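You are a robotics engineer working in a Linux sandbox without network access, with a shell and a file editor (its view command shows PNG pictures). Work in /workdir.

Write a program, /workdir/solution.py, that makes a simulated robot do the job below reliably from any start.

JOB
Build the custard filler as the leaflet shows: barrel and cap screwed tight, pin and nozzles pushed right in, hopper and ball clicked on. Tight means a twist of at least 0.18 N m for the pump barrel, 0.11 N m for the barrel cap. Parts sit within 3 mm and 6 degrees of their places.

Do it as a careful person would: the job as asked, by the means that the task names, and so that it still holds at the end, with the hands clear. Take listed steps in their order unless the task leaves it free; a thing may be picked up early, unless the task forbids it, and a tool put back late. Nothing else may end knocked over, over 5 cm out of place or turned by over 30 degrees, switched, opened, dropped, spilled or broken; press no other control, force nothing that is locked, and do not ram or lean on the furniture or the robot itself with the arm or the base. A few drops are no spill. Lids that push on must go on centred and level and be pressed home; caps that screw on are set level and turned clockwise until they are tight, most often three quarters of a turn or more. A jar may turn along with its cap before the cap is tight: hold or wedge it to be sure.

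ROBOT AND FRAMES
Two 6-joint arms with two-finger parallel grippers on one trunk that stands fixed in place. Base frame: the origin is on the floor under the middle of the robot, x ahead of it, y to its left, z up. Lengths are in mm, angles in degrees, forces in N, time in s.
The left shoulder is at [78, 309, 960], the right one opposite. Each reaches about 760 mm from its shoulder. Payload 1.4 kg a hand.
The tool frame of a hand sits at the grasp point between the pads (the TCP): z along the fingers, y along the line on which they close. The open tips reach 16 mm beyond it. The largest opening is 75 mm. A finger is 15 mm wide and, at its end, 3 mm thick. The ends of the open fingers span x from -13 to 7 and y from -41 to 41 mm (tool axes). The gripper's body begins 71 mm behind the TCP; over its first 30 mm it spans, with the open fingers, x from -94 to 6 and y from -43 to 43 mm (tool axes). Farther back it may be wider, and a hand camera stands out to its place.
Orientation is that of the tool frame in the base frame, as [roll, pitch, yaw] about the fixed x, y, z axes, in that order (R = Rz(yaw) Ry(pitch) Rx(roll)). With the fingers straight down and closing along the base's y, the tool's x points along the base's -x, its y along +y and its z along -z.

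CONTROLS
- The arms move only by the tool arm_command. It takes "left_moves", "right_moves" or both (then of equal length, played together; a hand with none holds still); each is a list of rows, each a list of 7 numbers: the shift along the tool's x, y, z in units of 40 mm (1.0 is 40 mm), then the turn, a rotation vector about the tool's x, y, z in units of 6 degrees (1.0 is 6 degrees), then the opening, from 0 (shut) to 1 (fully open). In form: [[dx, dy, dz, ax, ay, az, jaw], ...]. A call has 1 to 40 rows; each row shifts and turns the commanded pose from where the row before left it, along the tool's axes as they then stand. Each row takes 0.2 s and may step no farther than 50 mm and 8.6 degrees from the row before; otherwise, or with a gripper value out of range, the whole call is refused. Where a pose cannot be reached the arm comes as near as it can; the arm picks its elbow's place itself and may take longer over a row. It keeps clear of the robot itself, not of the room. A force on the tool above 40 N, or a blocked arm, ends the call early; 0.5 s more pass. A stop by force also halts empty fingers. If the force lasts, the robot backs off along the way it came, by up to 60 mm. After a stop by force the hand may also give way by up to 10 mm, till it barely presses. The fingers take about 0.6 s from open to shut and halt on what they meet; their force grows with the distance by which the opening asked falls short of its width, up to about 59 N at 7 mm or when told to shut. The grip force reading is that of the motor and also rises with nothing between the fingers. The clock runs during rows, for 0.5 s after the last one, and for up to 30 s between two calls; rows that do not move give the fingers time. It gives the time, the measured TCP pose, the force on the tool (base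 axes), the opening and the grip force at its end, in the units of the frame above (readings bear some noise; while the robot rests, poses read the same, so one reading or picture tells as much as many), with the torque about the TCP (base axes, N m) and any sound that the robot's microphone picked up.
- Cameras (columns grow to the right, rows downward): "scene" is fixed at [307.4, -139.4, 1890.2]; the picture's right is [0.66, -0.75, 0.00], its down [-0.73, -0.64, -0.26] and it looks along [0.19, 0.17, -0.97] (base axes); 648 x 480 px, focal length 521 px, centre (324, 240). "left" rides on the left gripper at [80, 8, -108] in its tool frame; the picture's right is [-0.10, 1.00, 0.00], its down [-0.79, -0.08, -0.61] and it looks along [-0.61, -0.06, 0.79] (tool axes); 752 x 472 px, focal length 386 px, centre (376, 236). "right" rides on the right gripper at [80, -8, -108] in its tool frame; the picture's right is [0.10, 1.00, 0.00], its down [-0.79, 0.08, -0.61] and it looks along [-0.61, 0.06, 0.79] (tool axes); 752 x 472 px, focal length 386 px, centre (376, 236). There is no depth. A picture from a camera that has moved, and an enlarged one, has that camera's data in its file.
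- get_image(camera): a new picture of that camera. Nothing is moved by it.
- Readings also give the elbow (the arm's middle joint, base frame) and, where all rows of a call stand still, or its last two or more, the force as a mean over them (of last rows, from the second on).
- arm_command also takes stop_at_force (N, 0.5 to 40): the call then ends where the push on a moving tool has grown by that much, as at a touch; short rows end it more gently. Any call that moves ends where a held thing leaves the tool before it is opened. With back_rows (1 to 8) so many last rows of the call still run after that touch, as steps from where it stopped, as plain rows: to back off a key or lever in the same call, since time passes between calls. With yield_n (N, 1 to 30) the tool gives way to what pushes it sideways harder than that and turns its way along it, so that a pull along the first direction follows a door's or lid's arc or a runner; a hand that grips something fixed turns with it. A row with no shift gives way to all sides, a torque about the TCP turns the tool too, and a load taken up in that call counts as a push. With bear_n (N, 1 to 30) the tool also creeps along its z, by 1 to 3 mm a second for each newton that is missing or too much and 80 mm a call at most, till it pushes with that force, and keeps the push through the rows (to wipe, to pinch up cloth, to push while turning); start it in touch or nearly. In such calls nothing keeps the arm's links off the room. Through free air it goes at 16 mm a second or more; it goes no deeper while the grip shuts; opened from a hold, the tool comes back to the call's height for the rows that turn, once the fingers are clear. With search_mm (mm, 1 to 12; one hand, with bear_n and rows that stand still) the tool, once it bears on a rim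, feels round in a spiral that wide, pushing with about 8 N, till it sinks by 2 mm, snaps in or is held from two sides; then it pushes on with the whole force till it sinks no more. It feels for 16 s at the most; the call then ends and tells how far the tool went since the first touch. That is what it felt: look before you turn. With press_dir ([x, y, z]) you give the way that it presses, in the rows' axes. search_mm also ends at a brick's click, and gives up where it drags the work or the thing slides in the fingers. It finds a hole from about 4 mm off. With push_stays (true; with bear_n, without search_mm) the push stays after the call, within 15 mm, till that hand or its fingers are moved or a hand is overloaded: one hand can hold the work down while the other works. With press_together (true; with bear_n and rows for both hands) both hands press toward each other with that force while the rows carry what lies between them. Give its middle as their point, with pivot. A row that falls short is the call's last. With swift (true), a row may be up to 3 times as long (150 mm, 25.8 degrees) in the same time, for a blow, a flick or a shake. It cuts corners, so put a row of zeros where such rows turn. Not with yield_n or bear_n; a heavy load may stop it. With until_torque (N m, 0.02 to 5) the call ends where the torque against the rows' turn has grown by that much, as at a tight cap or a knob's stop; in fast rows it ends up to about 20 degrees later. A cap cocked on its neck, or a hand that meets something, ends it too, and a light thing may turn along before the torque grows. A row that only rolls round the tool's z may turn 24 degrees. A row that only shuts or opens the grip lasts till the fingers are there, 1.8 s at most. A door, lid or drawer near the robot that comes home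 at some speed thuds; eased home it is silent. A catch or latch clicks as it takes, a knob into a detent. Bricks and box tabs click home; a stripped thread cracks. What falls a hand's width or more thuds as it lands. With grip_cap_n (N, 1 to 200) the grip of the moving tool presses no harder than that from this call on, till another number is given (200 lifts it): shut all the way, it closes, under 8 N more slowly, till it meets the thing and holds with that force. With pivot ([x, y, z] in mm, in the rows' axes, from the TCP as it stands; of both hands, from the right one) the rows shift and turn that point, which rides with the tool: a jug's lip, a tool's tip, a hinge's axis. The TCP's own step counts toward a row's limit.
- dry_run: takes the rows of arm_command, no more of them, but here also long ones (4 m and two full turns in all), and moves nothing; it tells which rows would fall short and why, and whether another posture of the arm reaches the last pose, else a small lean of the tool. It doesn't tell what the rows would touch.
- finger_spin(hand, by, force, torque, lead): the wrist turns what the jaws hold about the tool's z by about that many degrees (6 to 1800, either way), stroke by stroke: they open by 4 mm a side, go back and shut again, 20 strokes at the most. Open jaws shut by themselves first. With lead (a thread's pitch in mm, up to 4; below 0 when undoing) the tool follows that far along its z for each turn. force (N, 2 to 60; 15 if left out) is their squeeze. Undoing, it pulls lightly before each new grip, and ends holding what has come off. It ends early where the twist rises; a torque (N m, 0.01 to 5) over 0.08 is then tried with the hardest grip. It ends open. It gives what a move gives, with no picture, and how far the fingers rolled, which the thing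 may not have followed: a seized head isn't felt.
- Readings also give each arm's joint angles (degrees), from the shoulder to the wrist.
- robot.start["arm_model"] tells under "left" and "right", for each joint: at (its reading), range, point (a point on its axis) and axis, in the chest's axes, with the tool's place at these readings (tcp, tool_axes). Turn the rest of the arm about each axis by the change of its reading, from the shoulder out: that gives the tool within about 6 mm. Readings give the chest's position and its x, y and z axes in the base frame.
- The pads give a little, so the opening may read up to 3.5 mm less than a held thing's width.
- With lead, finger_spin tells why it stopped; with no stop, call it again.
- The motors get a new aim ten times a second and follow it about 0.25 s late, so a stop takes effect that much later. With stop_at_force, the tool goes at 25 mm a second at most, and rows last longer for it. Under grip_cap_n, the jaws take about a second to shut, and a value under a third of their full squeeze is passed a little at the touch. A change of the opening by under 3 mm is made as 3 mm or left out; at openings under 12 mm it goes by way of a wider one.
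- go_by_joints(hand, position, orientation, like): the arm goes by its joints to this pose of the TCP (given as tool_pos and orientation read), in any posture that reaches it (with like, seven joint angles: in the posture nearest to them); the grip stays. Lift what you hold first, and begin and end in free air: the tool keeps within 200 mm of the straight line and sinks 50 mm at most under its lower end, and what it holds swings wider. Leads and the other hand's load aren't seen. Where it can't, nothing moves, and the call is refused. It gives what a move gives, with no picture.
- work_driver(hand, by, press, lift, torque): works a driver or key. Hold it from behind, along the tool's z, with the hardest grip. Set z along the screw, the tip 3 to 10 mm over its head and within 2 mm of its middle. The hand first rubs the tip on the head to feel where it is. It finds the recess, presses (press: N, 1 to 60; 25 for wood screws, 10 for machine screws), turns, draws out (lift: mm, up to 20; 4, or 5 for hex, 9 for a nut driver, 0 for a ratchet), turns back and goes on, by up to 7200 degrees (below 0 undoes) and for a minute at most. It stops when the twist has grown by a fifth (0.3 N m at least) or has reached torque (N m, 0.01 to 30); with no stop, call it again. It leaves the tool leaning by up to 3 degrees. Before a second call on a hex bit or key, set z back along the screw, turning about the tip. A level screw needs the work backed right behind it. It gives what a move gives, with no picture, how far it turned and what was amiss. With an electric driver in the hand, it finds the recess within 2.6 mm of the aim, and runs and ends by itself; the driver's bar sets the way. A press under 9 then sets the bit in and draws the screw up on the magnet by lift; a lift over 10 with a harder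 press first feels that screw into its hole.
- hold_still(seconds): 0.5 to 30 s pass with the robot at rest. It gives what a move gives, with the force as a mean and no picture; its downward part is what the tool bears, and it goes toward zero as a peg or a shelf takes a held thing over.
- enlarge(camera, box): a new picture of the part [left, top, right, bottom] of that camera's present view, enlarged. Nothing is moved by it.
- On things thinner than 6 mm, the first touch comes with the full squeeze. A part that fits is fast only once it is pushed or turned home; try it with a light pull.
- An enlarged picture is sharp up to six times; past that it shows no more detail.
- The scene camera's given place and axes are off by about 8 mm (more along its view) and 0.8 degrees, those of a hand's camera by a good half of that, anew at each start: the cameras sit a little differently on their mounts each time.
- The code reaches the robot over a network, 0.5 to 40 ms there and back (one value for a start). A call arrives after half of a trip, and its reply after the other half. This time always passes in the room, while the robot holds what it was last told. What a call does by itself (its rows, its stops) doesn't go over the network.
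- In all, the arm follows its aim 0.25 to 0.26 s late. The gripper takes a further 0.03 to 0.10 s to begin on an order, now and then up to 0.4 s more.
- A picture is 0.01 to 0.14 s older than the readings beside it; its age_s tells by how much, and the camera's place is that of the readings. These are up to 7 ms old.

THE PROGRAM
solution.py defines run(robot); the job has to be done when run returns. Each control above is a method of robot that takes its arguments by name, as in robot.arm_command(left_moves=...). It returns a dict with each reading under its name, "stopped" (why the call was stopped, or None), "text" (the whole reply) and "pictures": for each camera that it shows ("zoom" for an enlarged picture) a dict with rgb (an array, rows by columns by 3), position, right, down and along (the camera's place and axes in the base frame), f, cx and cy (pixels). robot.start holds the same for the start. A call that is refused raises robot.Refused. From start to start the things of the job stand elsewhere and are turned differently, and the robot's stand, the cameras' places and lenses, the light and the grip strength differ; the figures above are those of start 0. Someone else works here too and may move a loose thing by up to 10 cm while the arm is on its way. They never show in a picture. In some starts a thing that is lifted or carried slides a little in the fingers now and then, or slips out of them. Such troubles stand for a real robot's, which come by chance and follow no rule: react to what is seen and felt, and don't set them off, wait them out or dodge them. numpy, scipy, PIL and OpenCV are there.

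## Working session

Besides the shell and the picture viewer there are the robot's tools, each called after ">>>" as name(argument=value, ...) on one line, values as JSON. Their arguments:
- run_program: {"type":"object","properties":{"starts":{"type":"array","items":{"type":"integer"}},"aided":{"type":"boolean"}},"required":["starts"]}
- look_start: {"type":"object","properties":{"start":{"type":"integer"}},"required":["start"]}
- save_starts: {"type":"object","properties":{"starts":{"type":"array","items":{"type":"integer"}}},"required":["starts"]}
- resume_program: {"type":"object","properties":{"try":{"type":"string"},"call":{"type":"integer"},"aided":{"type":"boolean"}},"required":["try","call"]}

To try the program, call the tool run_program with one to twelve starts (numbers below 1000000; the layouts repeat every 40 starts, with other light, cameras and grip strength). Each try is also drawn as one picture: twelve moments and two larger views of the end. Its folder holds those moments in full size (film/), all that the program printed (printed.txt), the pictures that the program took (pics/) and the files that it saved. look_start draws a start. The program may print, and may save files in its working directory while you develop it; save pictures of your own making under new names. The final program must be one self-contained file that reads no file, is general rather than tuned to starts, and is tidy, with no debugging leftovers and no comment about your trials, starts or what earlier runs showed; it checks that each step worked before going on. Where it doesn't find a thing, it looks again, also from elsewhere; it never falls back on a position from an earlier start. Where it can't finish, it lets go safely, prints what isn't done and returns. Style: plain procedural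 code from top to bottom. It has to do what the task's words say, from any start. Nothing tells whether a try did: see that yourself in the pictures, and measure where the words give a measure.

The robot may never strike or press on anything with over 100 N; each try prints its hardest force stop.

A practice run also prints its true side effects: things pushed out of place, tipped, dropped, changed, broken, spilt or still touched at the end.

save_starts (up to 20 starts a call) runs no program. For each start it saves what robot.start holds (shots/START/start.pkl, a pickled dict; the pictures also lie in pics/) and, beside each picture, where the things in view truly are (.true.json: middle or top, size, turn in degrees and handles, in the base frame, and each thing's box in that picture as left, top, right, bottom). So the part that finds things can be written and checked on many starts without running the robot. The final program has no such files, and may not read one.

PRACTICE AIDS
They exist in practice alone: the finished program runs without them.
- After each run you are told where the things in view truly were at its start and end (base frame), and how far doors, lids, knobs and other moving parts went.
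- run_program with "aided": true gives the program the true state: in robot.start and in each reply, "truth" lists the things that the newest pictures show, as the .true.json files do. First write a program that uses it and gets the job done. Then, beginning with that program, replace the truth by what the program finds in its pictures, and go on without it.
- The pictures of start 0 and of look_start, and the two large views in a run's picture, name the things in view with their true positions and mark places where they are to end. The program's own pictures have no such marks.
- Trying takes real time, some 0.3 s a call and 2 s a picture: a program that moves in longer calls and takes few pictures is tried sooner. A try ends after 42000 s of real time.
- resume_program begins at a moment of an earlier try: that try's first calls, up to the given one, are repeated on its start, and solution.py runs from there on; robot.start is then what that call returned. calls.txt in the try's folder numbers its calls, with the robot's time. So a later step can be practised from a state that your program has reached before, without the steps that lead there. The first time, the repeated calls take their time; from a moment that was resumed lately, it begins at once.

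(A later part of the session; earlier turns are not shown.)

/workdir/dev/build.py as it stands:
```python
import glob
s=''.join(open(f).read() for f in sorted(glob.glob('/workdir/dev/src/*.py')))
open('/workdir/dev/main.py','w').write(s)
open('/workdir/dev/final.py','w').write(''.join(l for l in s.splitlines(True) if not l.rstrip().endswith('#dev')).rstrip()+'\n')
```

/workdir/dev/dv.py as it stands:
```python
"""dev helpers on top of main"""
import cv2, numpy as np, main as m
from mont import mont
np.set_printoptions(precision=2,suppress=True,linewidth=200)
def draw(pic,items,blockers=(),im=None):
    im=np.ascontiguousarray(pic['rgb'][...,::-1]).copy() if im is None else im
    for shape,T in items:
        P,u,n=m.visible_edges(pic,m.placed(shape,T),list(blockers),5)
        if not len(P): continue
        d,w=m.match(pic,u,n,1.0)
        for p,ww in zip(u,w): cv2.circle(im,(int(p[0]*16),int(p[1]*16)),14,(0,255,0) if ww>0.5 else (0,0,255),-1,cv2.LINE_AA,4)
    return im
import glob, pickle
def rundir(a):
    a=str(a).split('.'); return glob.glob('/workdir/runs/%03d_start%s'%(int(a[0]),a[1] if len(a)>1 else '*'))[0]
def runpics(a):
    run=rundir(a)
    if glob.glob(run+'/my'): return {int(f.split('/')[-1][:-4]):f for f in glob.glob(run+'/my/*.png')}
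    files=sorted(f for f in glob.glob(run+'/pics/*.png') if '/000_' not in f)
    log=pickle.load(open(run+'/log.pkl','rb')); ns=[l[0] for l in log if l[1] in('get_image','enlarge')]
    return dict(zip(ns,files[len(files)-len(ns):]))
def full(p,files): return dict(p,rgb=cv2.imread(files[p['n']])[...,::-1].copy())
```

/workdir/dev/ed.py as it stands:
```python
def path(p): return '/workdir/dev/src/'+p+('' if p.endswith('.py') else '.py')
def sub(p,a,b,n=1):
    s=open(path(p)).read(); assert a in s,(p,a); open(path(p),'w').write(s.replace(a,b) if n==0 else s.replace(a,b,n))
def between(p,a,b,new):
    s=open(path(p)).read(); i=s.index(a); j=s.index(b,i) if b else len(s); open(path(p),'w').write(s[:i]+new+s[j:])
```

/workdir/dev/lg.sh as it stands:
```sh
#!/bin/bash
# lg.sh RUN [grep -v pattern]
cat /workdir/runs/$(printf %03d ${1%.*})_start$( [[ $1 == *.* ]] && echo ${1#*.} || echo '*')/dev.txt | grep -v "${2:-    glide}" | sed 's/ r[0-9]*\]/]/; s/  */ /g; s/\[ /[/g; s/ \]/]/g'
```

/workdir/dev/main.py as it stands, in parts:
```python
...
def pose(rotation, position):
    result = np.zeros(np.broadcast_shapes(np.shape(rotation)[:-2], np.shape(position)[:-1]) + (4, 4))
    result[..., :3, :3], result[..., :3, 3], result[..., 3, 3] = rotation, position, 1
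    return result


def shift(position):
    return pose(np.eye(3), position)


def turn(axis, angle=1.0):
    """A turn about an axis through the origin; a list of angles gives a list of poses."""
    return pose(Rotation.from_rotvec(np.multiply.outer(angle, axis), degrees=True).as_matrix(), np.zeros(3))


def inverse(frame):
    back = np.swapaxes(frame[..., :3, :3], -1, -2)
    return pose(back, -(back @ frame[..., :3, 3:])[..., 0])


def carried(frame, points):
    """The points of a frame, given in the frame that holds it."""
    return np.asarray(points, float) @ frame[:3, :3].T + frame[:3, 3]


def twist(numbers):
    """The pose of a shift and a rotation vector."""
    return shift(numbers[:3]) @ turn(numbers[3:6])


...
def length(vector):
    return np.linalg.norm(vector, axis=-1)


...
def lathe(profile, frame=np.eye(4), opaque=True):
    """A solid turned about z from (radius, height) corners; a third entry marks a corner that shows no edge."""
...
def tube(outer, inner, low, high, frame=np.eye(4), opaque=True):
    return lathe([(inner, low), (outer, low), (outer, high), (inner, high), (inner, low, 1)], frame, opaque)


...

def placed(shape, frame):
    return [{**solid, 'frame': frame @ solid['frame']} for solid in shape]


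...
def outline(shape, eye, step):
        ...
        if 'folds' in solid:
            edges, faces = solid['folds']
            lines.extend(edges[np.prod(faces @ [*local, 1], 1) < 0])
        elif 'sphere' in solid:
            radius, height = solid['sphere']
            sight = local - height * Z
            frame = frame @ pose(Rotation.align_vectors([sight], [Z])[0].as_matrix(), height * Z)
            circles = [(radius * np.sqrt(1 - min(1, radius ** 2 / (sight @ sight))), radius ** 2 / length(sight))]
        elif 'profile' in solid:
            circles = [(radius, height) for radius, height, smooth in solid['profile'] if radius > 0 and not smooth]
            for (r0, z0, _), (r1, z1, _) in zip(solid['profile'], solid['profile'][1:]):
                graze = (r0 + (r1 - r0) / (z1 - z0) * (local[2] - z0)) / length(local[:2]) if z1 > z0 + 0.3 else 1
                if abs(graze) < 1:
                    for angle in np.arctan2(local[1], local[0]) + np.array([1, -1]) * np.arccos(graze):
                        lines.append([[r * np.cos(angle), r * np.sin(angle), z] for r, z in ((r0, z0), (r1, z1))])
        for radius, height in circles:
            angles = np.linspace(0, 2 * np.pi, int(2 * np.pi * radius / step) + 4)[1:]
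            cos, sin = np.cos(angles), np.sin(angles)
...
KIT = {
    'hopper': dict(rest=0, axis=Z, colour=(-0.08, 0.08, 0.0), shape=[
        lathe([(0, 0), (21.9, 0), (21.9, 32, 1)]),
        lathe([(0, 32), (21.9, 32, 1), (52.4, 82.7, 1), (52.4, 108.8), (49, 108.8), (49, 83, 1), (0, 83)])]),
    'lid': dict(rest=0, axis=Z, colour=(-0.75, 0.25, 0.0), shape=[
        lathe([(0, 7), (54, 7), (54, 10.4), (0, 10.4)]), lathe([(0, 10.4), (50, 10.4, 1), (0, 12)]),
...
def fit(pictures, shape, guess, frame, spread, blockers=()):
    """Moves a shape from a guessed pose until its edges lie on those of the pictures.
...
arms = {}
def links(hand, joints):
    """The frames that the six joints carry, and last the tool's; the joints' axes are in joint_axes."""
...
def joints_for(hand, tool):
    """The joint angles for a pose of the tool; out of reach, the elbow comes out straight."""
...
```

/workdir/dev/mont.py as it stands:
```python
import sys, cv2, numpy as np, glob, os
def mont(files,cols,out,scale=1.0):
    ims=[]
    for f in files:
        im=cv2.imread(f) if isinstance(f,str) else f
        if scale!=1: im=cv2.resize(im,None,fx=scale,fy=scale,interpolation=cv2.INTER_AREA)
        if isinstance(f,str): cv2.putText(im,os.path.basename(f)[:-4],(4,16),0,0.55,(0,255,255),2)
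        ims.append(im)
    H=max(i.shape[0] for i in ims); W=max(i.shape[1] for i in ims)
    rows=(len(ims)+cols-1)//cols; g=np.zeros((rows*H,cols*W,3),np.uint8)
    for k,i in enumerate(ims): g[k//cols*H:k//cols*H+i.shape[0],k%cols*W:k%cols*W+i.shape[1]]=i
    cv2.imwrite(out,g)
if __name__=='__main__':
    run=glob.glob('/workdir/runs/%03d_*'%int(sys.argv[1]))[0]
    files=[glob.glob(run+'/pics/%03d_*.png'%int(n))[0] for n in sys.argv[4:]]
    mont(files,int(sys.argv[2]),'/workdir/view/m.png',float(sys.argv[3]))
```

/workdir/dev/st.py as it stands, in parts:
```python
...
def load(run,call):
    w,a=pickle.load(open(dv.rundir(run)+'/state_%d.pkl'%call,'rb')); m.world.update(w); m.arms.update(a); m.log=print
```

```bash
cd /workdir/dev; ./lg.sh 59.7 "    glide\|trim\|  fit" | sed -n '/set barrel/,$p' | grep -v "pick miss\|gap\|look barrel"| cut -c1-150 | head -75
```

```text
[383 528s] STATE set barrel
[393 537s] SEATED barrel 0.66 [-0.1 -0.2 6.7 -0.1 0.9 0.] verr [1. -0.1 0.8]
[396 544s] stroke 13.5 15 twist 0.07 [2.8 0.3 -0.2 -0.2 0.5 0.8] [-4.1 -3.5 0.7] [0.24 0.08 0.04]
[402 551s] SEATED barrel 0.65 [2.5 1.1 7.4 -0.3 0.8 0.] verr [3.5 1.3 1.5]
[405 559s] stroke 23.4 4 twist 0.02 [1.3 -0. 2.3 -0.3 -0.5 0.3] [2.7 -0.5 -0.2] [0.01 0.2 0.01]
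[411 563s] SEATED barrel 0.64 [0.6 -0.1 6.2 0.5 0.8 0.] verr [1.7 -0.5 0.3]
[414 573s] stroke 13.5 15 twist 0.06 [6.9 -0.8 4.8 -0.3 0.6 0.5] [-2.1 -2.4 -0.9] [0.22 -0.1 0.05]
[420 580s] SEATED barrel 0.65 [1. -0.3 5.6 -0.1 1. 0.] verr [2.1 -0.2 0.7]
[423 587s] stroke 13.5 15 twist 0.11 [1.4 -1. -1.4 -0.3 0.5 1.2] [-3.8 -3.7 2.4] [0.32 -0.02 0.08]
[429 594s] SEATED barrel 0.65 [2.3 0.8 5.5 -0.3 0.9 0.] verr [3.4 1. 1.6]
[432 602s] stroke 23.4 4 twist 0.04 [2.1 0.1 0.8 -0.3 -0.2 0.] [2.3 0.1 0.7] [-0.1 0.17 0.03]
[438 606s] SEATED barrel 0.65 [0.4 -0. 4.6 0.5 0.9 0.] verr [1.5 -0.4 0.7]
[441 616s] stroke 13.5 15 twist 0.03 [2. -1.3 0.5 -0.6 -0.1 0.8] [-3.5 -2.4 2.2] [0.16 0.01 0.02]
[447 623s] SEATED barrel 0.67 [0.6 -0. 3.9 -0.2 1.1 0.] verr [1.8 0.1 1.]
[450 630s] stroke 13.5 15 twist 0.11 [3.4 -1.1 -0.3 -0.4 0.4 1.2] [-4.7 -3.3 1.] [0.29 -0.02 0.09]
[456 637s] SEATED barrel 0.66 [2.6 0.8 5.9 0.2 0.6 0.] verr [3.5 0.7 3.]
[459 645s] stroke 23.4 4 twist 0.08 [2.2 0.3 1.2 -0.6 -0.2 0.3] [1.3 -2. 0.6] [0. 0.02 0.06]
[465 649s] SEATED barrel 0.65 [0.4 0. 3. 0.6 0.9 0.] verr [1.5 -0.4 1.1]
[468 659s] stroke 13.5 15 twist 0.05 [2.7 -1.1 1.5 -0.6 0.2 0.5] [-1.9 -1.8 1.4] [0.24 0.07 0.04]
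[474 666s] SEATED barrel 0.59 [3.1 0.8 2.8 -0.1 -0.5 0.] verr [3.3 0.8 0.9]
[477 674s] stroke 23.4 4 twist 0.14 [2. -1. 2.8 -0.3 -0.3 -0.] [6.4 0.6 0.1] [-0.01 0.41 0.11]
[483 678s] SEATED barrel 0.66 [0.3 -0. 2.1 0.4 0.8 0.] verr [1.4 -0.3 0.2]
[486 688s] stroke 13.5 15 twist 0.10 [2.4 -1. 0.5 -0.5 0.4 0.8] [-4.2 -2.5 0.1] [0.26 -0.13 0.09]
[492 695s] SEATED barrel 0.62 [-1. -0.2 0.3 -0.1 -0.7 -0.] verr [-1. -0.2 -0.6]
[495 702s] stroke 23.4 4 twist 0.00 [3.1 2. 0.4 -1.2 -0.1 -0.] [2. -0.6 2.2] [-0.09 0.02 -0.01]
[501 707s] SEATED barrel 0.66 [0.4 0.1 1.3 0.6 1. 0.] verr [1.6 -0.4 0.4]
[504 717s] stroke 13.5 15 twist 0.30 [-0.1 -0.9 4.2 -1. -0.7 -1.1] [1.3 -1.6 -0.5] [0.06 0. 0.29]
[510 724s] SEATED barrel 0.63 [1.1 0. 1.1 -0.1 0.6 0.] verr [2. 0.1 1.2]
[513 731s] stroke 13.5 15 twist 0.35 [7.1 -1.8 1.7 -1.2 1. -0.9] [-2.1 -3.2 -0.1] [0.17 0.03 0.32]
[519 738s] SEATED barrel 0.62 [3.2 0.9 1.7 0.3 -0.4 0.] verr [3.4 0.7 1.8]
[522 746s] stroke 23.4 4 twist 0.28 [-0.5 -1.3 3.7 -0.8 -1.4 -1.2] [6.2 1. -0.7] [0.16 0.2 0.26]
[528 750s] SEATED barrel 0.68 [0.5 0.1 1.1 0.8 1.1 0.] verr [1.7 -0.4 1.2]
[531 761s] stroke 13.5 15 twist 0.18 [6.6 -2.2 -6.8 -0.8 2.1 -1.2] [-9.2 -4. 5.5] [0.12 -0.03 0.16]
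[537 767s] SEATED barrel 0.67 [-1.3 -0.4 0.4 0. 1.1 0.] verr [-0.1 -0.5 0.5]
[540 776s] stroke 23.4 4 twist 0.38 [5.3 2.5 -3.5 -1.5 0.1 -0.7] [0.4 -2.4 2.4] [-0.04 0.08 0.35]
[546 780s] SEATED barrel 0.68 [0.3 0.1 1. 0.8 1.1 0.] verr [1.5 -0.4 1.1]
[549 785s] stroke 23.4 4 twist 0.36 [-0.2 -0.3 2.8 -1. -1.1 -0.9] [4.8 0.3 -0.2] [0.12 0.21 0.34]
[555 789s] SEATED barrel 0.68 [0.4 0.1 1. 0.7 1.1 0.] verr [1.6 -0.4 1.1]
[556 791s] TRUTH body [512.0, -61.0, 855.0] -90.0 0 [('pump barrel', [70, 0, 107], 5, 0)]
[556 791s] STATE barrel
[556 791s] grasp spring right tilt 30 1.12 1.08
[575 815s] look spring [24. -43.9 105.6 0.7 -0.2 0.6] [0. 0.5 0.2] verr [-3.5 5.4 -3.2]
[581 821s] look spring [3.5 -4.7 64.9 -1.3 -0.9 0.] [-0.2 0.7 0.2] verr [-3.4 5.3 -2.9]
[586 825s] look spring [-0.5 -2.3 70.6 -1.2 -0.4 0.] [-0.3 0.8 -0.] verr [-3.3 4.8 -3.4]
[592 834s] dip 0 [0.8 -1.2 57.3 -1.2 -1.1 0.6]
[595 835s] look spring [1. -0.3 59.6 -1.1 -0.9 0.6] [-0.3 0.8 0.4] verr [-3.1 5.8 -3.]
[601 840s] look spring [1.4 -1. 72.6 -1.2 -0.3 -0.2] [-0.3 0.8 -0.1] verr [-3.4 5.1 -2.5]
[606 848s] dip 0 [0.4 -1.7 58.2 -2.1 -0.5 1.]
[609 849s] look spring [0.1 -1.3 60.1 -2.1 -0.4 1.] [-0.4 1. 0.1] verr [-2.9 5.2 -2.8]
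[615 855s] look spring [-1.8 1.4 73.7 1.3 0.7 0.4] [-0.4 0.9 -0.3] verr [-4.5 6. -3.6]
[621 864s] dip 1.2 [-0.4 0.6 59.2 0.1 -0.3 1.3]
[622 868s] rock [-1.4 3.9 58.6 0.9 0.3 0.8]
[625 869s] look spring [-1.4 3.8 58.5 -1.3 -0. 0.7] [-0.4 0.9 0.5] verr [-4.3 6.1 -3.1]
[625 869s] STATE entered spring
[626 871s] feed 48 [-2.2 4.8 60.4 1.9 0.8 -0.3] [0.9 -0.6 0.6]
[627 876s] rock [-0.9 1.3 59.3 0.3 0.1 0.6]
[632 880s] look spring [-0.4 0.9 0.5] 
[632 880s] SEATED spring 0.25 [4.5 6. 31.7 0.4 -1.4 -0.] verr [6.7 3.9 -21.3]
[633 882s] RESYNC [0.4 6.6 -11.4 10. 0.5 0.7]
[638 886s] look spring [-0.4 0.9 0.5] 
[638 886s] SEATED spring 0.39 [0.1 -1.3 57. -11.7 -15. -1.6] verr [-1.2 -0.2 3.2]
[643 890s] look spring [-0.4 0.9 0.5] 
[643 890s] SEATED spring 0.42 [-3.4 -3. 53.5 -14.9 -21.1 -2.1] verr [-6.1 -1.1 -1.]
[648 897s] look spring [-0.4 0.9 0.5] 
[648 897s] SEATED spring 0.3 [1. -0.7 67.1 -7.2 -2.3 0.] verr [2.9 -0.8 13.9]
[648 897s] TROUBLE the spring does not sit right
[648 897s] STATE trouble
[651 902s] grasp spring right tilt 54 0.79 1.09
[661 921s] Traceback (most recent call last):
 File "/workdir/dev/wrap.py", line 68, in guarded
 try: f()
 ~^^
 File "solution.py", line 9, in job
 get_ready(); save('ready'); build()
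 ~~~~~^^
```

```bash
cd /workdir/dev; ./lg.sh 59.10 "    glide\|trim" | sed -n '/STATE barrel/,/STATE spring/p' | grep -v "fit body"| cut -c1-150 | head -60
```

```text
[406 589s] STATE barrel
[406 589s] grasp spring right tilt 30 1.14 1.09
[412 598s] fit spring [412] q 0.51 d [6.1 1.7 0.3 -0.3 0.1 0.]
[416 602s] fit spring [416] q 0.49 d [-0.2 -0.3 0.2 -0.2 0.2 0.]
[417 604s] pick miss [2.5 1.7 1.7 -0.1 0.4 -0.]
[418 606s] gap 30.8 for 32 [3.8 0.6 3.2 -0.1 0.2 -0.2]
[421 608s] fit spring [421] q 0.41 d [-0. 0. 0. 0. -0. 0.]
[421 608s] fit spring [421] q 0.46 d [-0.8 0.9 -0.6 0.5 0.6 -0.2]
[421 608s] fit spring [421] q 0.47 d [-0.4 -0.2 -1. -2.3 0.5 1.2]
[421 608s] fit spring [421] q 0.47 d [-0.5 -0.3 -1. -2.5 0.6 1.2]
[425 613s] fit barrel [424, 425] q 0.53 d [0.8 0.3 0.5 -0.2 0.6 0.]
[425 613s] fit spring [425] q 0.44 d [0. 0. 0. -0. -0. -0.]
[425 613s] fit spring [425] q 0.46 d [0.9 0.7 -0.5 0. -2.3 0.]
[425 613s] fit spring [425] q 0.47 d [1.9 0.7 -1.9 0.3 -2.2 0.]
[425 613s] fit spring [425] q 0.48 d [-0. 1.5 0.2 2.1 -0.5 -0.6]
[425 613s] look spring [22.4 -36. 103.5 1.5 1.2 0.5] [0.4 -0.1 0.9] verr [-2.4 2.9 -1.6]
[431 619s] fit barrel [430, 431] q 0.52 d [-0.3 0.2 -0.1 0.1 0.2 -0.]
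[431 619s] fit spring [431] q 0.46 d [0. 0. -0. -0. -0. -0.]
[431 619s] fit spring [431] q 0.46 d [0.3 0.7 -0.6 0.3 0.4 -0.1]
[431 619s] fit spring [431] q 0.45 d [0.9 0.8 -3. 1. -2.2 -0.1]
[431 619s] fit spring [431] q 0.45 d [1.1 0.7 -3.4 1.1 -2.2 0.]
[431 619s] look spring [0.9 0. 68. -0.3 -0.2 0.1] [0. 0.1 0.8] verr [-1.9 3.9 -2.2]
[436 623s] fit barrel [435, 436] q 0.54 d [-0.1 0.1 -0.2 -0. -0.1 0.]
[436 623s] fit spring [436] q 0.46 d [0. 0. -0. -0. -0. -0.]
[436 623s] fit spring [436] q 0.47 d [0.7 0.5 -0.9 -0.3 -0.2 0.2]
[436 623s] fit spring [436] q 0.47 d [1.1 0.4 -1.6 -0.3 -0.1 0.4]
[436 623s] fit spring [436] q 0.47 d [1.1 0.6 -1.5 0.3 0. 0.3]
[436 623s] look spring [-1.5 -0.9 72.5 0. -0.1 0.2] [-0. 0.2 0.6] verr [-2.4 4.1 -1.9]
[441 631s] dip 0 [0.4 -0.5 59.2 -1.1 -1.3 -0.]
[442 636s] rock [-4. 5.8 52.2 0.8 -0.1 0.2]
[445 637s] fit barrel [444, 445] q 0.52 d [0.2 -0.2 -0.1 0.2 0. 0.]
[445 637s] fit spring [445] q 0.33 d [-0. -0. 0. -0. -0. -0.]
[445 637s] fit spring [445] q 0.37 d [0.1 0.2 2.1 0.1 0.7 -0.]
[445 637s] fit spring [445] q 0.40 d [-1.5 0.1 -2.2 -0.7 12.1 0.6]
[445 637s] fit spring [445] q 0.40 d [-1.3 -0. -2.6 -1.5 12.1 1.]
[445 637s] TROUBLE the spring has left the fingers
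[445 637s] STATE trouble
[452 644s] fit barrel [451, 452] q 0.53 d [0.2 -0.2 -0. 0.1 0.1 -0.]
[452 644s] fit spring [452] q 0.31 d [0. 0. 0. -0. -0. -0.]
[452 644s] fit spring [452] q 0.34 d [-1.8 0.4 0.4 0.5 2.8 -0.3]
[452 644s] fit spring [452] q 0.40 d [-1.2 0.4 -2.7 -1.3 12. 1.1]
[452 644s] fit spring [452] q 0.43 d [0.5 -0.5 -5. -2.5 12.5 1.2]
[452 644s] look spring [29.7 -42.7 105.3 -11.3 -6.2 -0.4] [0.4 -0.3 0.5] verr [-2. 3.3 -0.5]
[458 650s] fit barrel [457, 458] q 0.55 d [-1.2 1. -0.4 0.1 0.1 0.]
[458 650s] fit spring [458] q 0.40 d [0. 0. 0. -0. -0. -0.]
[458 650s] fit spring [458] q 0.43 d [0.8 0.3 -0.7 -0.4 0.5 0.4]
[458 650s] fit spring [458] q 0.45 d [2.7 -0. -0.6 0.5 6.1 -0.5]
[458 650s] fit spring [458] q 0.48 d [0.7 -0.1 1.8 0.2 5.8 -0.3]
[458 650s] look spring [3. -4.1 75.1 -0.8 -0.3 0.1] [-0.8 0.8 0.2] verr [-1.7 2.6 1.2]
[463 654s] fit barrel [462, 463] q 0.57 d [0.1 -0.1 -0. 0. -0. -0.]
[463 654s] fit spring [463] q 0.42 d [0. 0. 0. -0. -0. -0.]
[463 654s] fit spring [463] q 0.42 d [0.1 -0. -0.3 -0. -0.4 -0.]
[463 654s] fit spring [463] q 0.41 d [2.5 -0.3 -3.4 -0.4 -0.4 -0.1]
[463 654s] fit spring [463] q 0.47 d [1.3 0.1 0.9 1.4 5.2 -1.2]
[463 654s] look spring [1.6 0.3 73.8 -0.1 0.2 -0.1] [-0.7 0.7 0.1] verr [-1.9 2.8 1.]
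[466 659s] dip 0 [-0.1 1.3 60.7 -1.1 -0. 0.1]
[467 664s] rock [0.2 1.5 55.4 -0.1 0.3 0.]
[470 665s] fit barrel [469, 470] q 0.54 d [0.1 -0.1 0.1 0.5 0.7 0.]
[470 665s] fit spring [470] q 0.40 d [-0. 0. 0. -0. -0. -0.]
[470 665s] fit spring [470] q 0.43 d [0.7 0.7 -1.3 0.6 0.8 -0.4]
```

```bash
cd /workdir/dev; cat > rows.py <<'E'
"""rows.py RUN STATE FROM TO hand: integrates the rows from the state's aim"""
import pickle,sys,numpy as np,st,dv
from main import *
np.set_printoptions(suppress=True,linewidth=200)
st.load(sys.argv[1],int(sys.argv[2])); hand=sys.argv[5]
t=links(hand,arms[hand]['aim'])[-1]; print('aim',arms[hand]['aim'].round(1),t[:3,3].round(1),'read',arms[hand]['read'].round(1))
for k,c,kw,r in pickle.load(open(dv.rundir(sys.argv[1])+'/log.pkl','rb')):
    if int(sys.argv[3])<=k<=int(sys.argv[4]) and hand+'_joint angles' in r:
        for row in kw.get(hand+'_moves',[]): t=t@twist(np.array(row[:6])*[40,40,40,6,6,6])
        print(k,c[:4],len(kw.get(hand+'_moves',[])),r['time'],'aim',joints_for(hand,t).round(1),t[:3,3].round(),'read',np.delete(r[hand+'_joint angles'],2),np.round(r[hand+'_tool_pos']),r[hand+'_force'],r[hand+'_finger_gap'],[l for l in r['text'].split('\n')[:3] if not l.startswith(('time','left_','right_'))])
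E
python3 rows.py 58.2 284 285 288 left; python3 rows.py 59.7 625 626 632 right; ./lg.sh 59.7 "trim\|  fit" | awk -F'[][ ]' '($2>=626 && $2<=633)' | cut -c1-160
```

```text
aim [ 41.6  52.4  60.5  31.1 123.4  33.6] [542.2 -32.9 876.8] read [ 41.5  50.9  60.1  30.1 124.   33.6]
285 arm_ 1 386.2 aim [ 41.6  52.4  60.5  31.1 123.4  33.6] [542. -33. 877.] read [ 41.6  50.8  60.   30.1 124.1  33.7] [549. -36. 897.] [0.1, -0.3, 0.2] 53.5 []
286 arm_ 5 387.7 aim [ 41.6  48.9  53.6  37.  124.3  33.6] [549. -37. 944.] read [ 41.8  45.6  63.3  29.  124.8  33.7] [545. -32. 930.] [0.0, 0.1, -1.3] 53.5 []
287 hold 0 388.8 aim [ 41.6  48.9  53.6  37.  124.3  33.6] [549. -37. 944.] read [ 41.8  45.6  63.3  29.  124.8  33.7] [545. -33. 931.] [-0.9, 0.6, -1.5] 53.5 []
aim [ 18.8  39.1  69.3  42.2  85.  -12. ] [ 549.3 -128.   914.2] read [ 18.5  37.9  69.   40.6  84.5 -12.8]
626 arm_ 3 871.4 aim [ 19.8  34.4  75.5  34.2  86.1 -11. ] [ 554. -119.  931.] read [ 19.2  34.4  75.3  34.3  85.5 -11.9] [ 556. -124.  931.] [0.9, -0.6, 0.6] 31.0 []
627 arm_ 20 875.9 aim [ 18.9  37.2  74.1  38.8  85.4 -12.1] [ 543. -130.  908.] read [ 18.8  35.4  73.3  37.2  85.  -12.7] [ 554. -127.  930.] [2.7, 1.1, 4.3] 31.0 []
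628 arm_ 1 877.3 aim [ 18.9  37.2  74.1  38.8  85.4 -12.1] [ 543. -130.  908.] read [ 18.8  35.4  73.2  36.9  85.  -12.6] [ 555. -126.  932.] [1.5, -0.2, 0.2] 42.0 []
629 arm_ 6 879.0 aim [ 19.   36.3  66.1  44.2  85.1 -12.3] [ 555. -124.  954.] read [ 18.6  29.4  77.6  34.1  84.6 -13. ] [ 550. -129.  962.] [-2.5, -0.3, -0.9] 42.0 []
630 hold 0 880.1 aim [ 19.   36.3  66.1  44.2  85.1 -12.3] [ 555. -124.  954.] read [ 18.6  29.4  77.6  34.1  84.6 -13. ] [ 550. -129.  962.] [-3.0, -0.7, 0.3] 42.0 []
[626 871s] glide [0.2 -2.2 6.4 -5.5 0.8 0.6] err [-0.05 1.24 0.06 0.76 -0.06 -0.31] aim-read [0.62 -0.03 0.12 -0.11 0.53 0.86] 
[626 871s] feed 48 [-2.2 4.8 60.4 1.9 0.8 -0.3] [0.9 -0.6 0.6]
[627 876s] rock [-0.9 1.3 59.3 0.3 0.1 0.6]
[629 879s] glide [-0. -0.3 -6.3 6.6 -0. -0.] err [0.14 5.65 -10.72 9.5 0.34 0.35] aim-read [0.41 6.91 -11.52 10.1 0.44 0.72] 
[632 880s] look spring [-0.4 0.9 0.5] 
[632 880s] SEATED spring 0.25 [4.5 6. 31.7 0.4 -1.4 -0.] verr [6.7 3.9 -21.3]
[633 882s] RESYNC [0.4 6.6 -11.4 10. 0.5 0.7]
```

```bash
cd /workdir/dev; cat > drift.py <<'E'
"""drift.py RUN.START hand FROM TO: aim minus read (tool frame, Cartesian) after each call, by integrating the rows"""
import pickle,sys,numpy as np,dv
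from main import *
np.set_printoptions(suppress=True,linewidth=200)
hand=sys.argv[2]; t=None; lastgap=75
for k,c,kw,r in pickle.load(open(dv.rundir(sys.argv[1])+'/log.pkl','rb')):
    if hand+'_joint angles' not in r: continue
    read=pose(Rotation.from_euler('xyz',r[hand+'_orientation'],degrees=True).as_matrix(),r[hand+'_tool_pos'])
    if c=='go_by_joints' and kw['hand']==hand: t=pose(Rotation.from_euler('xyz',kw['orientation'],degrees=True).as_matrix(),kw['position'])
    if t is None: continue
    rows=kw.get(hand+'_moves',[])
    for row in rows: t=t@twist(np.array(row[:6])*[40,40,40,6,6,6])
    if r['stopped']: t=read
    if (rows or c=='go_by_joints') and int(sys.argv[3])<=k<=int(sys.argv[4]):
        print(k,c[:2],len(rows),(joints_for(hand,t)-joints_for(hand,read)).round(1),(t[:3,3]-read[:3,3]).round(),r[hand+'_force'],r[hand+'_finger_gap'],'OPEN' if r[hand+'_finger_gap']>lastgap+3 else '')
    lastgap=r[hand+'_finger_gap']
E
python3 drift.py 59.17 right 112 135;  python3 drift.py 59.17 right 215 232;  python3 drift.py 59.10 right 300 345
```

```text
112 ar 5 [-0.   1.4 -0.4  0.3 -0.  -0. ] [-1. -0. -8.] [-1.8, -1.2, 1.2] 6.0 
113 ar 5 [ 0.3  1.6 -0.1 -2.  -0.3  0.7] [ 5.  4. -5.] [-3.5, -0.3, 4.4] 5.8 
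114 ar 8 [ 0.   2.2 -0.7 -1.  -0.8 -0.6] [ 4.  3. -9.] [-6.3, -0.6, 6.6] 5.8 
118 ar 5 [ 0.   1.4 -0.7 -0.2 -0.  -1.5] [ 1. -0. -6.] [-4.0, 0.2, 2.7] 5.8 
119 ar 2 [-0.5  1.4 -0.3 -1.1 -1.  -1.3] [ 3. -1. -7.] [-6.9, 1.7, 5.6] 5.8 
120 ar 2 [-0.5  1.3  0.4 -1.2 -0.9 -1.1] [ -1.  -2. -10.] [-3.4, 2.8, 8.5] 5.8 
121 ar 2 [-0.4  1.4 -0.3 -1.1 -0.8 -0.9] [ 3. -1. -7.] [-5.1, 2.5, 5.6] 5.8 
122 ar 2 [-0.5  1.4  0.4 -1.2 -0.9 -1. ] [ -1.  -2. -10.] [-4.7, 1.0, 6.0] 5.8 
123 ar 2 [-0.5  1.4  0.4 -1.2 -0.9 -1. ] [ -1.  -2. -10.] [-3.4, 2.5, 5.3] 5.8 
124 ar 2 [-0.5  1.3  0.4 -1.2 -0.9 -1. ] [ -1.  -2. -10.] [-3.9, 2.1, 6.4] 5.8 
125 ar 2 [-0.5  1.3  0.4 -1.2 -0.9 -1. ] [ -1.  -2. -10.] [-4.5, 2.4, 6.4] 5.8 
126 ar 2 [-0.4  0.1 -0.3 -0.3 -0.6 -0.7] [ 3. -1.  1.] [-1.4, 0.2, -0.2] 5.8 
127 ar 1 [-0.3  0.   0.  -0.4 -0.7 -0.4] [ 1. -0. -0.] [-0.7, 1.1, 0.2] 29.7 OPEN
128 ar 5 [-0.1 -0.6 -0.4  0.2  0.  -0. ] [ 2. -1.  6.] [-0.7, -0.5, -1.9] 29.7 
132 ar 1 [-0.  -0.4 -0.2 -0.2  0.1 -0. ] [ 2. -0.  4.] [-1.1, -0.1, -1.2] 75.0 OPEN
133 ar 13 [-0.2 -0.2  0.7 -0.6 -0.6 -0.4] [-1.  1. -2.] [0.4, 1.0, 0.4] 75.0 
218 ar 4 [ 0.1  0.  -0.1 -0.6  0.5  0. ] [ 3. -1.  1.] [1.0, 0.2, -0.5] 11.0 
219 ar 5 [ 0.2  1.1 -0.3  0.4 -0.  -0.1] [-2.  1. -6.] [-2.6, 0.0, 0.4] 11.0 
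223 ar 2 [ 0.1 -0.9  0.8 -0.8 -0.3  0.2] [1. 2. 3.] [3.2, -0.4, -1.0] 11.0 
224 ar 1 [ 0.1 -0.8  0.9 -1.2 -0.6 -0.1] [1. 2. 2.] [2.0, 1.3, 0.3] 15.6 OPEN
225 ar 4 [ 0.1 -0.8 -0.1  0.5 -0.2  0. ] [-0.  2.  6.] [-0.4, 0.2, -0.4] 22.1 OPEN
229 ar 1 [ 0.1 -0.7 -0.3  0.6 -0.2  0. ] [-0.  2.  6.] [-1.2, 0.0, -1.1] 29.9 OPEN
230 ar 20 [ 0.3  1.  -0.3 -0.7 -0.4 -0.2] [ 0.  5. -5.] [-2.4, -1.3, 0.0] 29.9 
231 ar 3 [-0.2 -1.  -0.1  0.2 -0.3 -0.3] [3. 0. 9.] [0.0, 0.9, -1.4] 29.9 
232 ar 3 [ 0.3  1.   1.1 -1.   0.5  0.4] [ -5.  -1. -12.] [-0.1, -0.7, 2.0] 29.9 
302 ar 4 [ 0.2  0.4 -0.2 -0.7  0.4  0.4] [ 2.  2. -1.] [-2.3, -1.6, 0.6] 59.9 
303 ar 10 [-0.3  0.2  0.6 -0.7 -0.7 -0.4] [ 1. -1. -2.] [-6.6, 0.6, -0.7] 59.9 
307 ar 2 [ 0.3 -2.3  2.  -1.5  0.2  0.7] [-1.  2.  9.] [4.7, -0.5, -0.2] 59.9 
308 ar 3 [ 0.1 -1.4  1.  -0.2  0.2  0.4] [-2.  0.  7.] [3.1, -0.2, -0.6] 42.6 
309 ar 16 [ 0.6  0.1 -0.6  1.5  0.7  0.9] [-3.  3. -1.] [0.7, -2.2, 0.3] 42.3 
310 ar 1 [ 0.2 -0.   0.1  0.  -0.   0.1] [-1.  1. -0.] [1.5, 0.6, 0.7] 42.3 
311 ar 1 [ 0.1 -0.   0.2 -0.1 -0.   0.1] [-1.  0. -0.] [0.2, -0.3, 0.7] 60.5 OPEN
312 ar 17 [-0.4  0.7 -0.7  0.6 -0.9 -1. ] [ 1. -1. -1.] [-3.9, -0.1, -0.6] 60.5 
316 ar 2 [-0.1 -1.   1.2 -0.5 -0.7 -0.4] [-2.  1.  4.] [1.7, 0.0, 0.3] 60.5 
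317 ar 3 [-0.1 -0.9  0.7 -0.2 -0.5 -0.1] [-0. -0.  5.] [-0.8, 0.2, 0.2] 42.3 
318 ar 16 [ 0.5  0.5 -0.4  1.   0.5  1. ] [-3.  3. -4.] [-1.7, -2.1, -0.8] 42.3 
319 ar 1 [ 0.   0.  -0.1  0.2 -0.1  0.1] [-0.  0. -0.] [0.2, 0.7, -0.6] 42.3 
320 ar 1 [ 0.   0.  -0.1  0.2 -0.1  0.1] [-0.  0. -0.] [-0.3, -0.6, -0.1] 60.2 OPEN
321 ar 17 [-0.3  0.4 -0.3  0.2 -0.5 -0.4] [ 1. -1. -1.] [-4.7, -0.2, -0.5] 60.2 
325 ar 2 [-0.1 -1.   0.8 -0.3 -0.  -0.3] [-0. -1.  4.] [1.3, -0.3, -0.8] 60.2 
326 ar 3 [-0.1 -1.   0.5 -0.2 -0.  -0.2] [ 0. -1.  6.] [0.1, 0.0, 0.5] 42.3 
327 ar 16 [ 0.4  0.3 -0.2  0.7  0.   0.5] [-3.  3. -2.] [-1.1, -2.2, -0.4] 42.3 
328 ar 1 [ 0.1  0.1 -0.1  0.2  0.1  0.2] [-0.  1. -0.] [0.7, -0.5, 0.5] 42.3 
329 ar 1 [ 0.1  0.1 -0.1  0.2  0.1  0.2] [-0.  0. -0.] [-0.1, -0.9, 0.7] 60.2 OPEN
330 ar 17 [-0.4  0.5 -0.2  0.3 -0.8 -0.8] [ 1. -1. -1.] [-6.5, 0.1, -0.1] 60.2 
334 ar 2 [-0.1 -1.2  1.2 -0.5 -0.5 -0.3] [-1. -0.  6.] [2.5, 0.5, -0.2] 60.2 
335 ar 3 [-0.1 -1.2  0.5  0.  -0.5 -0.3] [-0.  0.  8.] [3.9, -0.1, 0.2] 42.3 
336 ar 16 [ 0.5  0.1 -0.6  1.5  0.3  0.8] [-3.  2. -1.] [-1.0, -3.1, -0.1] 42.3 
337 ar 1 [ 0.   0.  -0.1  0.2 -0.1  0.1] [-1.  0. -0.] [-0.1, -0.5, 1.4] 42.3 
338 ar 1 [ 0.   0.  -0.   0.1  0.   0.1] [-0.  0. -0.] [-0.8, 0.1, 0.9] 60.2 OPEN
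339 ar 17 [-0.3  0.4 -0.1  0.1 -0.5 -0.6] [ 1. -1. -2.] [-1.0, -0.3, -0.6] 60.2 
343 ar 2 [-0.1 -1.2  1.4 -0.8 -0.1 -0.5] [-1. -1.  4.] [2.0, 0.4, 0.6] 60.2 
344 ar 3 [-0.2 -1.1  0.7 -0.3 -0.1 -0.2] [ 0. -1.  6.] [1.8, 0.3, -0.8] 42.3 
345 ar 16 [ 0.4  0.4 -0.4  0.8  0.2  0.7] [-2.  2. -3.] [-0.4, -2.1, -0.7] 42.3 
```

```bash
cd /workdir/dev; cat show.py; ./lg.sh 59.7 "    glide\|trim" | sed -n '/STATE barrel/,/\[586 /p' | grep "spring\|gap"| cut -c1-150 | head -24; python3 show.py 59.7 2 0.9 566 571r 586r 586
```

```text
"""show.py RUN COLS SCALE n1 n2 ... : pictures with the fits drawn"""
from dv import *
import sys,glob,pickle,os
run=rundir(sys.argv[1])
F=pickle.load(open(run+'/fits.pkl','rb')); ims=[]
files=sorted(f for f in glob.glob(run+'/pics/*.png') if '/000_' not in f)
log=pickle.load(open(run+'/log.pkl','rb')); ns=[l[0] for l in log if l[1] in('get_image','enlarge')]
files={n:run+'/my/%d.png'%n for n in ns}
for a in sys.argv[4:]:
    n=int(a.rstrip('r')); im=cv2.imread(files[n]); last={}
    for pics,name,shape,guess,frame,spread,bl,at,q in F:
        for p in pics:
            if p['n']==n and name!='other': last[name,tuple((at[:3,3]/25).round())]=(dict(p,rgb=im[...,::-1].copy()),shape,at,bl)
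    if not a.endswith('r'):
        for p,shape,at,bl in last.values(): im=draw(p,[(shape,at)],bl,im)
    if im.shape[1]==752: im=im[::-1,::-1].copy()
    cv2.putText(im,str(n),(4,20),0,0.7,(0,255,255),2); ims.append(im)
mont(ims,int(sys.argv[2]),'/workdir/view/m.png',float(sys.argv[3]))
[556 791s] grasp spring right tilt 30 1.12 1.08
[562 800s] fit spring [562] q 0.49 d [0.4 0.1 1.9 -0.4 0. 0.]
[566 804s] fit spring [566] q 0.50 d [-0.2 -0.5 0.1 -0.2 0.2 0.]
[568 808s] gap 31.0 for 32 [4.6 -2.6 2. 0.3 0.3 -0.7]
[571 811s] fit spring [571] q 0.44 d [0. 0. 0. 0. 0. 0.]
[571 811s] fit spring [571] q 0.46 d [0.1 0.1 -0.3 -0.5 -1. 0.3]
[571 811s] fit spring [571] q 0.47 d [-0.8 1.4 -0.8 1.4 0.1 -0.6]
[571 811s] fit spring [571] q 0.44 d [3.4 0.1 -7.1 0.1 -7. -0.]
[575 815s] fit spring [575] q 0.44 d [0. 0. -0. 0. 0. 0.]
[575 815s] fit spring [575] q 0.49 d [-1.3 0.9 0.3 0.2 -1.3 -0.1]
[575 815s] fit spring [575] q 0.49 d [-1.3 1. 0.3 0.3 -1.1 -0.]
[575 815s] fit spring [575] q 0.50 d [-1.4 1.1 0.3 0.8 -0.9 -0.2]
[575 815s] look spring [24. -43.9 105.6 0.7 -0.2 0.6] [0. 0.5 0.2] verr [-3.5 5.4 -3.2]
[581 821s] fit spring [581] q 0.47 d [0. 0. -0. 0. 0. 0.]
[581 821s] fit spring [581] q 0.48 d [0.4 0.8 -0.9 -0.2 2.5 0.1]
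[581 821s] fit spring [581] q 0.48 d [3. -0.4 -4.3 -0.6 3. 0.4]
[581 821s] fit spring [581] q 0.49 d [0.8 0.9 -1.3 0.5 1.7 -0.4]
[581 821s] look spring [3.5 -4.7 64.9 -1.3 -0.9 0.] [-0.2 0.7 0.2] verr [-3.4 5.3 -2.9]
```

View /workdir/view/m.png

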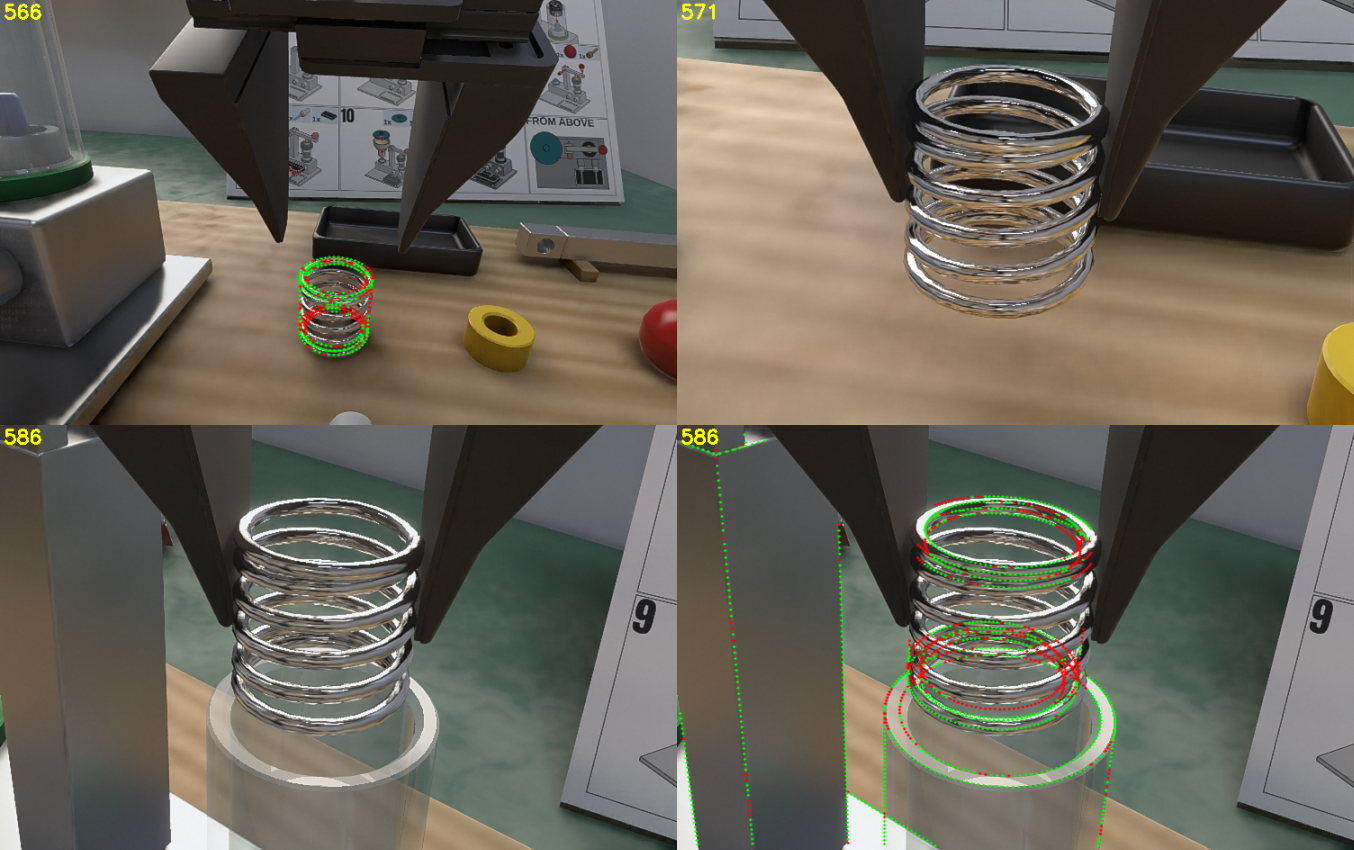

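```bash
cd /workdir/dev; tail -32 /workdir/runs/059_start7/dev.txt | grep -v "^ *[~^]*$" | cut -c1-140 | tail -20; ./lg.sh 59.7 "    glide\|trim" | sed -n '/\[651 /,/Traceback/p' | cut -c1-130; python3 -c "
import json,glob
t=json.load(open(glob.glob('/workdir/shots/7/pics/*scene.true.json')[0])); t=t if isinstance(t,list) else t['things']
print([x for x in t if 'spring' in x['name']])"; cat dv.py; ls /workdir/runs/059_start7 /workdir/runs/059_start7/film | head -50 | tr '\n' ' '
```

```text
    put_in(name)
  File "/workdir/dev/main.py", line 1657, in put_in
    hand, part = bring(name), kind(name)
  File "/workdir/dev/main.py", line 1632, in bring
    hand, end, seated = pick(name, goal)
  File "/workdir/dev/main.py", line 1236, in pick
    if not locate(hand, name):
  File "/workdir/dev/main.py", line 1193, in locate
    find_again(hand, name, [picture])
  File "/workdir/dev/main.py", line 1175, in find_again
    at, worth = search(pictures, name, place)
  File "/workdir/dev/wrap.py", line 42, in g
    try: r=f(*a,**k)
  File "/workdir/dev/main.py", line 949, in search
    for k in peaks(places, scores.max(0) / counts, 20, 6):
  File "/workdir/dev/main.py", line 421, in peaks
    while len(found) < count and scores.max() > 0:
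    return umr_maximum(a, axis, None, out, keepdims, initial, where)
ValueError: zero-size array to reduction operation maximum which has no identity
[651 902s] grasp spring right tilt 54 0.79 1.09
[657 912s] fit spring [657] q 0.34 d [-4.2 -4. 1.3 -0.1 -0.4 0.]
[657 912s] fit spring [657] q 0.35 d [2.7 -3.5 -1. 7.1 -5.8 0.]
[661 921s] Traceback (most recent call last):
[{'name': 'return spring', 'centre': [563.0, -253.0, 767.0], 'size': [32.0, 32.0, 30.0], 'yaw': -90.0, 'tilt': 0, 'foot_top_z': [752.0, 782.0], 'box': [365, 265, 380, 282]}]
"""dev helpers on top of main"""
import cv2, numpy as np, main as m
from mont import mont
np.set_printoptions(precision=2,suppress=True,linewidth=200)
def draw(pic,items,blockers=(),im=None):
    im=np.ascontiguousarray(pic['rgb'][...,::-1]).copy() if im is None else im
    for shape,T in items:
        P,u,n=m.visible_edges(pic,m.placed(shape,T),list(blockers),5)
        if not len(P): continue
        d,w=m.match(pic,u,n,1.0)
        for p,ww in zip(u,w): cv2.circle(im,(int(p[0]*16),int(p[1]*16)),14,(0,255,0) if ww>0.5 else (0,0,255),-1,cv2.LINE_AA,4)
    return im
import glob, pickle
def rundir(a):
    a=str(a).split('.'); return glob.glob('/workdir/runs/%03d_start%s'%(int(a[0]),a[1] if len(a)>1 else '*'))[0]
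def runpics(a):
    run=rundir(a)
    if glob.glob(run+'/my'): return {int(f.split('/')[-1][:-4]):f for f in glob.glob(run+'/my/*.png')}
    files=sorted(f for f in glob.glob(run+'/pics/*.png') if '/000_' not in f)
    log=pickle.load(open(run+'/log.pkl','rb')); ns=[l[0] for l in log if l[1] in('get_image','enlarge')]
    return dict(zip(ns,files[len(files)-len(ns):]))
def full(p,files): return dict(p,rgb=cv2.imread(files[p['n']])[...,::-1].copy())
/workdir/runs/059_start7: calls.txt dev.txt film film.png fits.pkl log.pkl my pics printed.txt solution.py state_113.pkl state_159.pkl state_166.pkl state_205.pkl state_232.pkl state_273.pkl state_279.pkl state_316.pkl state_322.pkl state_378.pkl state_383.pkl state_556.pkl state_625.pkl state_648.pkl state_75.pkl  /workdir/runs/059_start7/film: 00_0s.png 01_22s.png 02_65s.png 03_92s.png 04_164s.png 05_205s.png 06_300s.png 07_373s.png 08_519s.png 09_643s.png 10_839s.png 11_921s.png 
```

```bash
cd /workdir/dev; python3 - <<'E'
from ed import *
sub('a_geometry',"""def placed(shape, frame):""","""def hoop(radius, wire, height):
    \"\"\"A level ring of round wire; wire is the wire's radius.\"\"\"
    return dict(tube(radius + wire, radius - wire, height - wire, height + wire, opaque=False), hoop=(radius, wire, height))


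def placed(shape, frame):""")
sub('a_geometry',"""        elif 'profile' in solid:
""","""        elif 'hoop' in solid:
            radius, wire, height = solid['hoop']
            spin = turn(Z, np.linspace(0, 360, int(2 * np.pi * radius / step) + 4)[1:])
            middles, along = radius * spin[:, :3, 0] + height * Z, spin[:, :3, 1]
            across = np.cross(along, local - middles)
            points += [carried(frame, middles + side * across / length(across)[:, None]) for side in (wire, -wire)]
            directions += [along @ frame[:3, :3].T] * 2
        elif 'profile' in solid:
""")
E
python3 build.py; cat > t11.py <<'E'
import pickle,glob,numpy as np,dv,wrap,main as m
from main import *
cases=[]
for d in sorted(glob.glob('/workdir/runs/05[5-9]*')):
    try: F=pickle.load(open(d+'/fits.pkl','rb')); L={l[0]:l[3] for l in pickle.load(open(d+'/log.pkl','rb'))}
    except Exception: continue
    body={}; seen=set()
    for pics,name,shape,guess,frame,spread,bl,at,q in F:
        n=pics[-1]['n']
        if name=='body': body[n]=at
        if name=='spring' and n in body and n not in seen and spread is not None and not any(spread):
            seen.add(n); tr=L[n].get('truth') or []
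            b=[x for x in tr if x['name']=='filler body']; c=[x for x in tr if x['name']=='return spring']
            if b and c:
                B=shift(b[0]['centre'])@turn(Z,b[0]['yaw'])@shift([-2.5,45,-103])
                cen=carried(body[n]@inverse(B),c[0]['centre'])
                cases.append((d[-10:],dict(pics[-1],rgb=cv2.imread(d+'/my/%d.png'%n)[...,::-1].copy()),guess,frame,bl,cen,body[n]))
pickle.dump(cases,open('springs.pkl','wb')); print(len(cases))
E
python3 t11.py; cat > t12.py <<'E'
import pickle,numpy as np,dv,main as m
from main import *
cases=pickle.load(open('springs.pkl','rb'))[::2]
env=lambda r:[lathe([(0, 2), (r, 2, 1), (r, 28, 1), (0, 28)], opaque=False)]
M={'old':KIT['spring']['shape'],
 'h1.2':[hoop(14.8,1.2,z) for z in (1.2,28.8)]+env(15.8),
 'h1.2 noenv':[hoop(14.8,1.2,z) for z in (1.2,28.8)],
 'h1.0':[hoop(15,1.0,z) for z in (1.,29)]+env(15.8),
 'h1.4':[hoop(14.6,1.4,z) for z in (1.4,28.6)]+env(15.8)}
for k,shape in M.items():
    E=[]
    for d,p,guess,frame,bl,cen,B in cases:
        at,q=fit([p],shape,guess,frame,[4,0.6,4,2,7,2],bl); at,q=fit([p],shape,at,frame,[1,.5,1,.7,2,.7],bl)
        ray=cen-p['pose'][:3,3]; ray/=length(ray); e=carried(at,[0,0,15])-cen
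        E.append([e@ray,length(np.cross(e,ray)),q,np.degrees(np.arccos((inverse(B)@at)[2,2]))])
    E=np.array(E); print(k,E.mean(0),E.std(0),E[:,0].round(1))
print([c[0] for c in cases])
E
python3 t12.py
```

```text
30
old [3.61 1.28 0.47 3.27] [2.44 1.06 0.02 3.77] [ 2.9  2.7  5.4  6.8  6.   8.1  2.5  2.6  2.  -1.4  2.   7.   2.3  3.1  2. ]
h1.2 [1.07 1.28 0.5  4.13] [3.29 0.51 0.03 3.54] [ 5.2  4.2  0.7  2.1  7.2  4.7 -3.5 -2.3  1.   0.1 -2.6 -3.8  3.9 -0.7 -0.3]
h1.2 noenv [0.19 1.27 0.51 3.74] [3.54 0.54 0.04 3.57] [ 5.2  4.3  0.8  2.   6.7  4.4 -3.9 -2.3  0.8  0.2 -3.4 -3.6 -4.3 -2.7 -1.4]
h1.0 [3.44 1.36 0.51 2.63] [3.07 0.5  0.03 2.56] [ 7.3  6.2  3.9  4.5  8.7  7.9 -0.1  1.   2.2  2.2  4.9 -0.5  4.4 -0.3 -0.6]
h1.4 [1.06 1.5  0.47 4.92] [2.61 0.94 0.04 3.69] [ 3.2  2.  -2.2 -0.3  5.9  3.9  3.1 -3.2  2.4 -2.6  1.5  1.   1.4 -2.7  2.3]
['058_start2', '058_start2', '058_start3', '058_start3', '058_start5', '058_start5', '59_start10', '59_start10', '59_start10', '59_start10', '59_start17', '059_start7', '059_start7', '059_start7', '059_start7']
```

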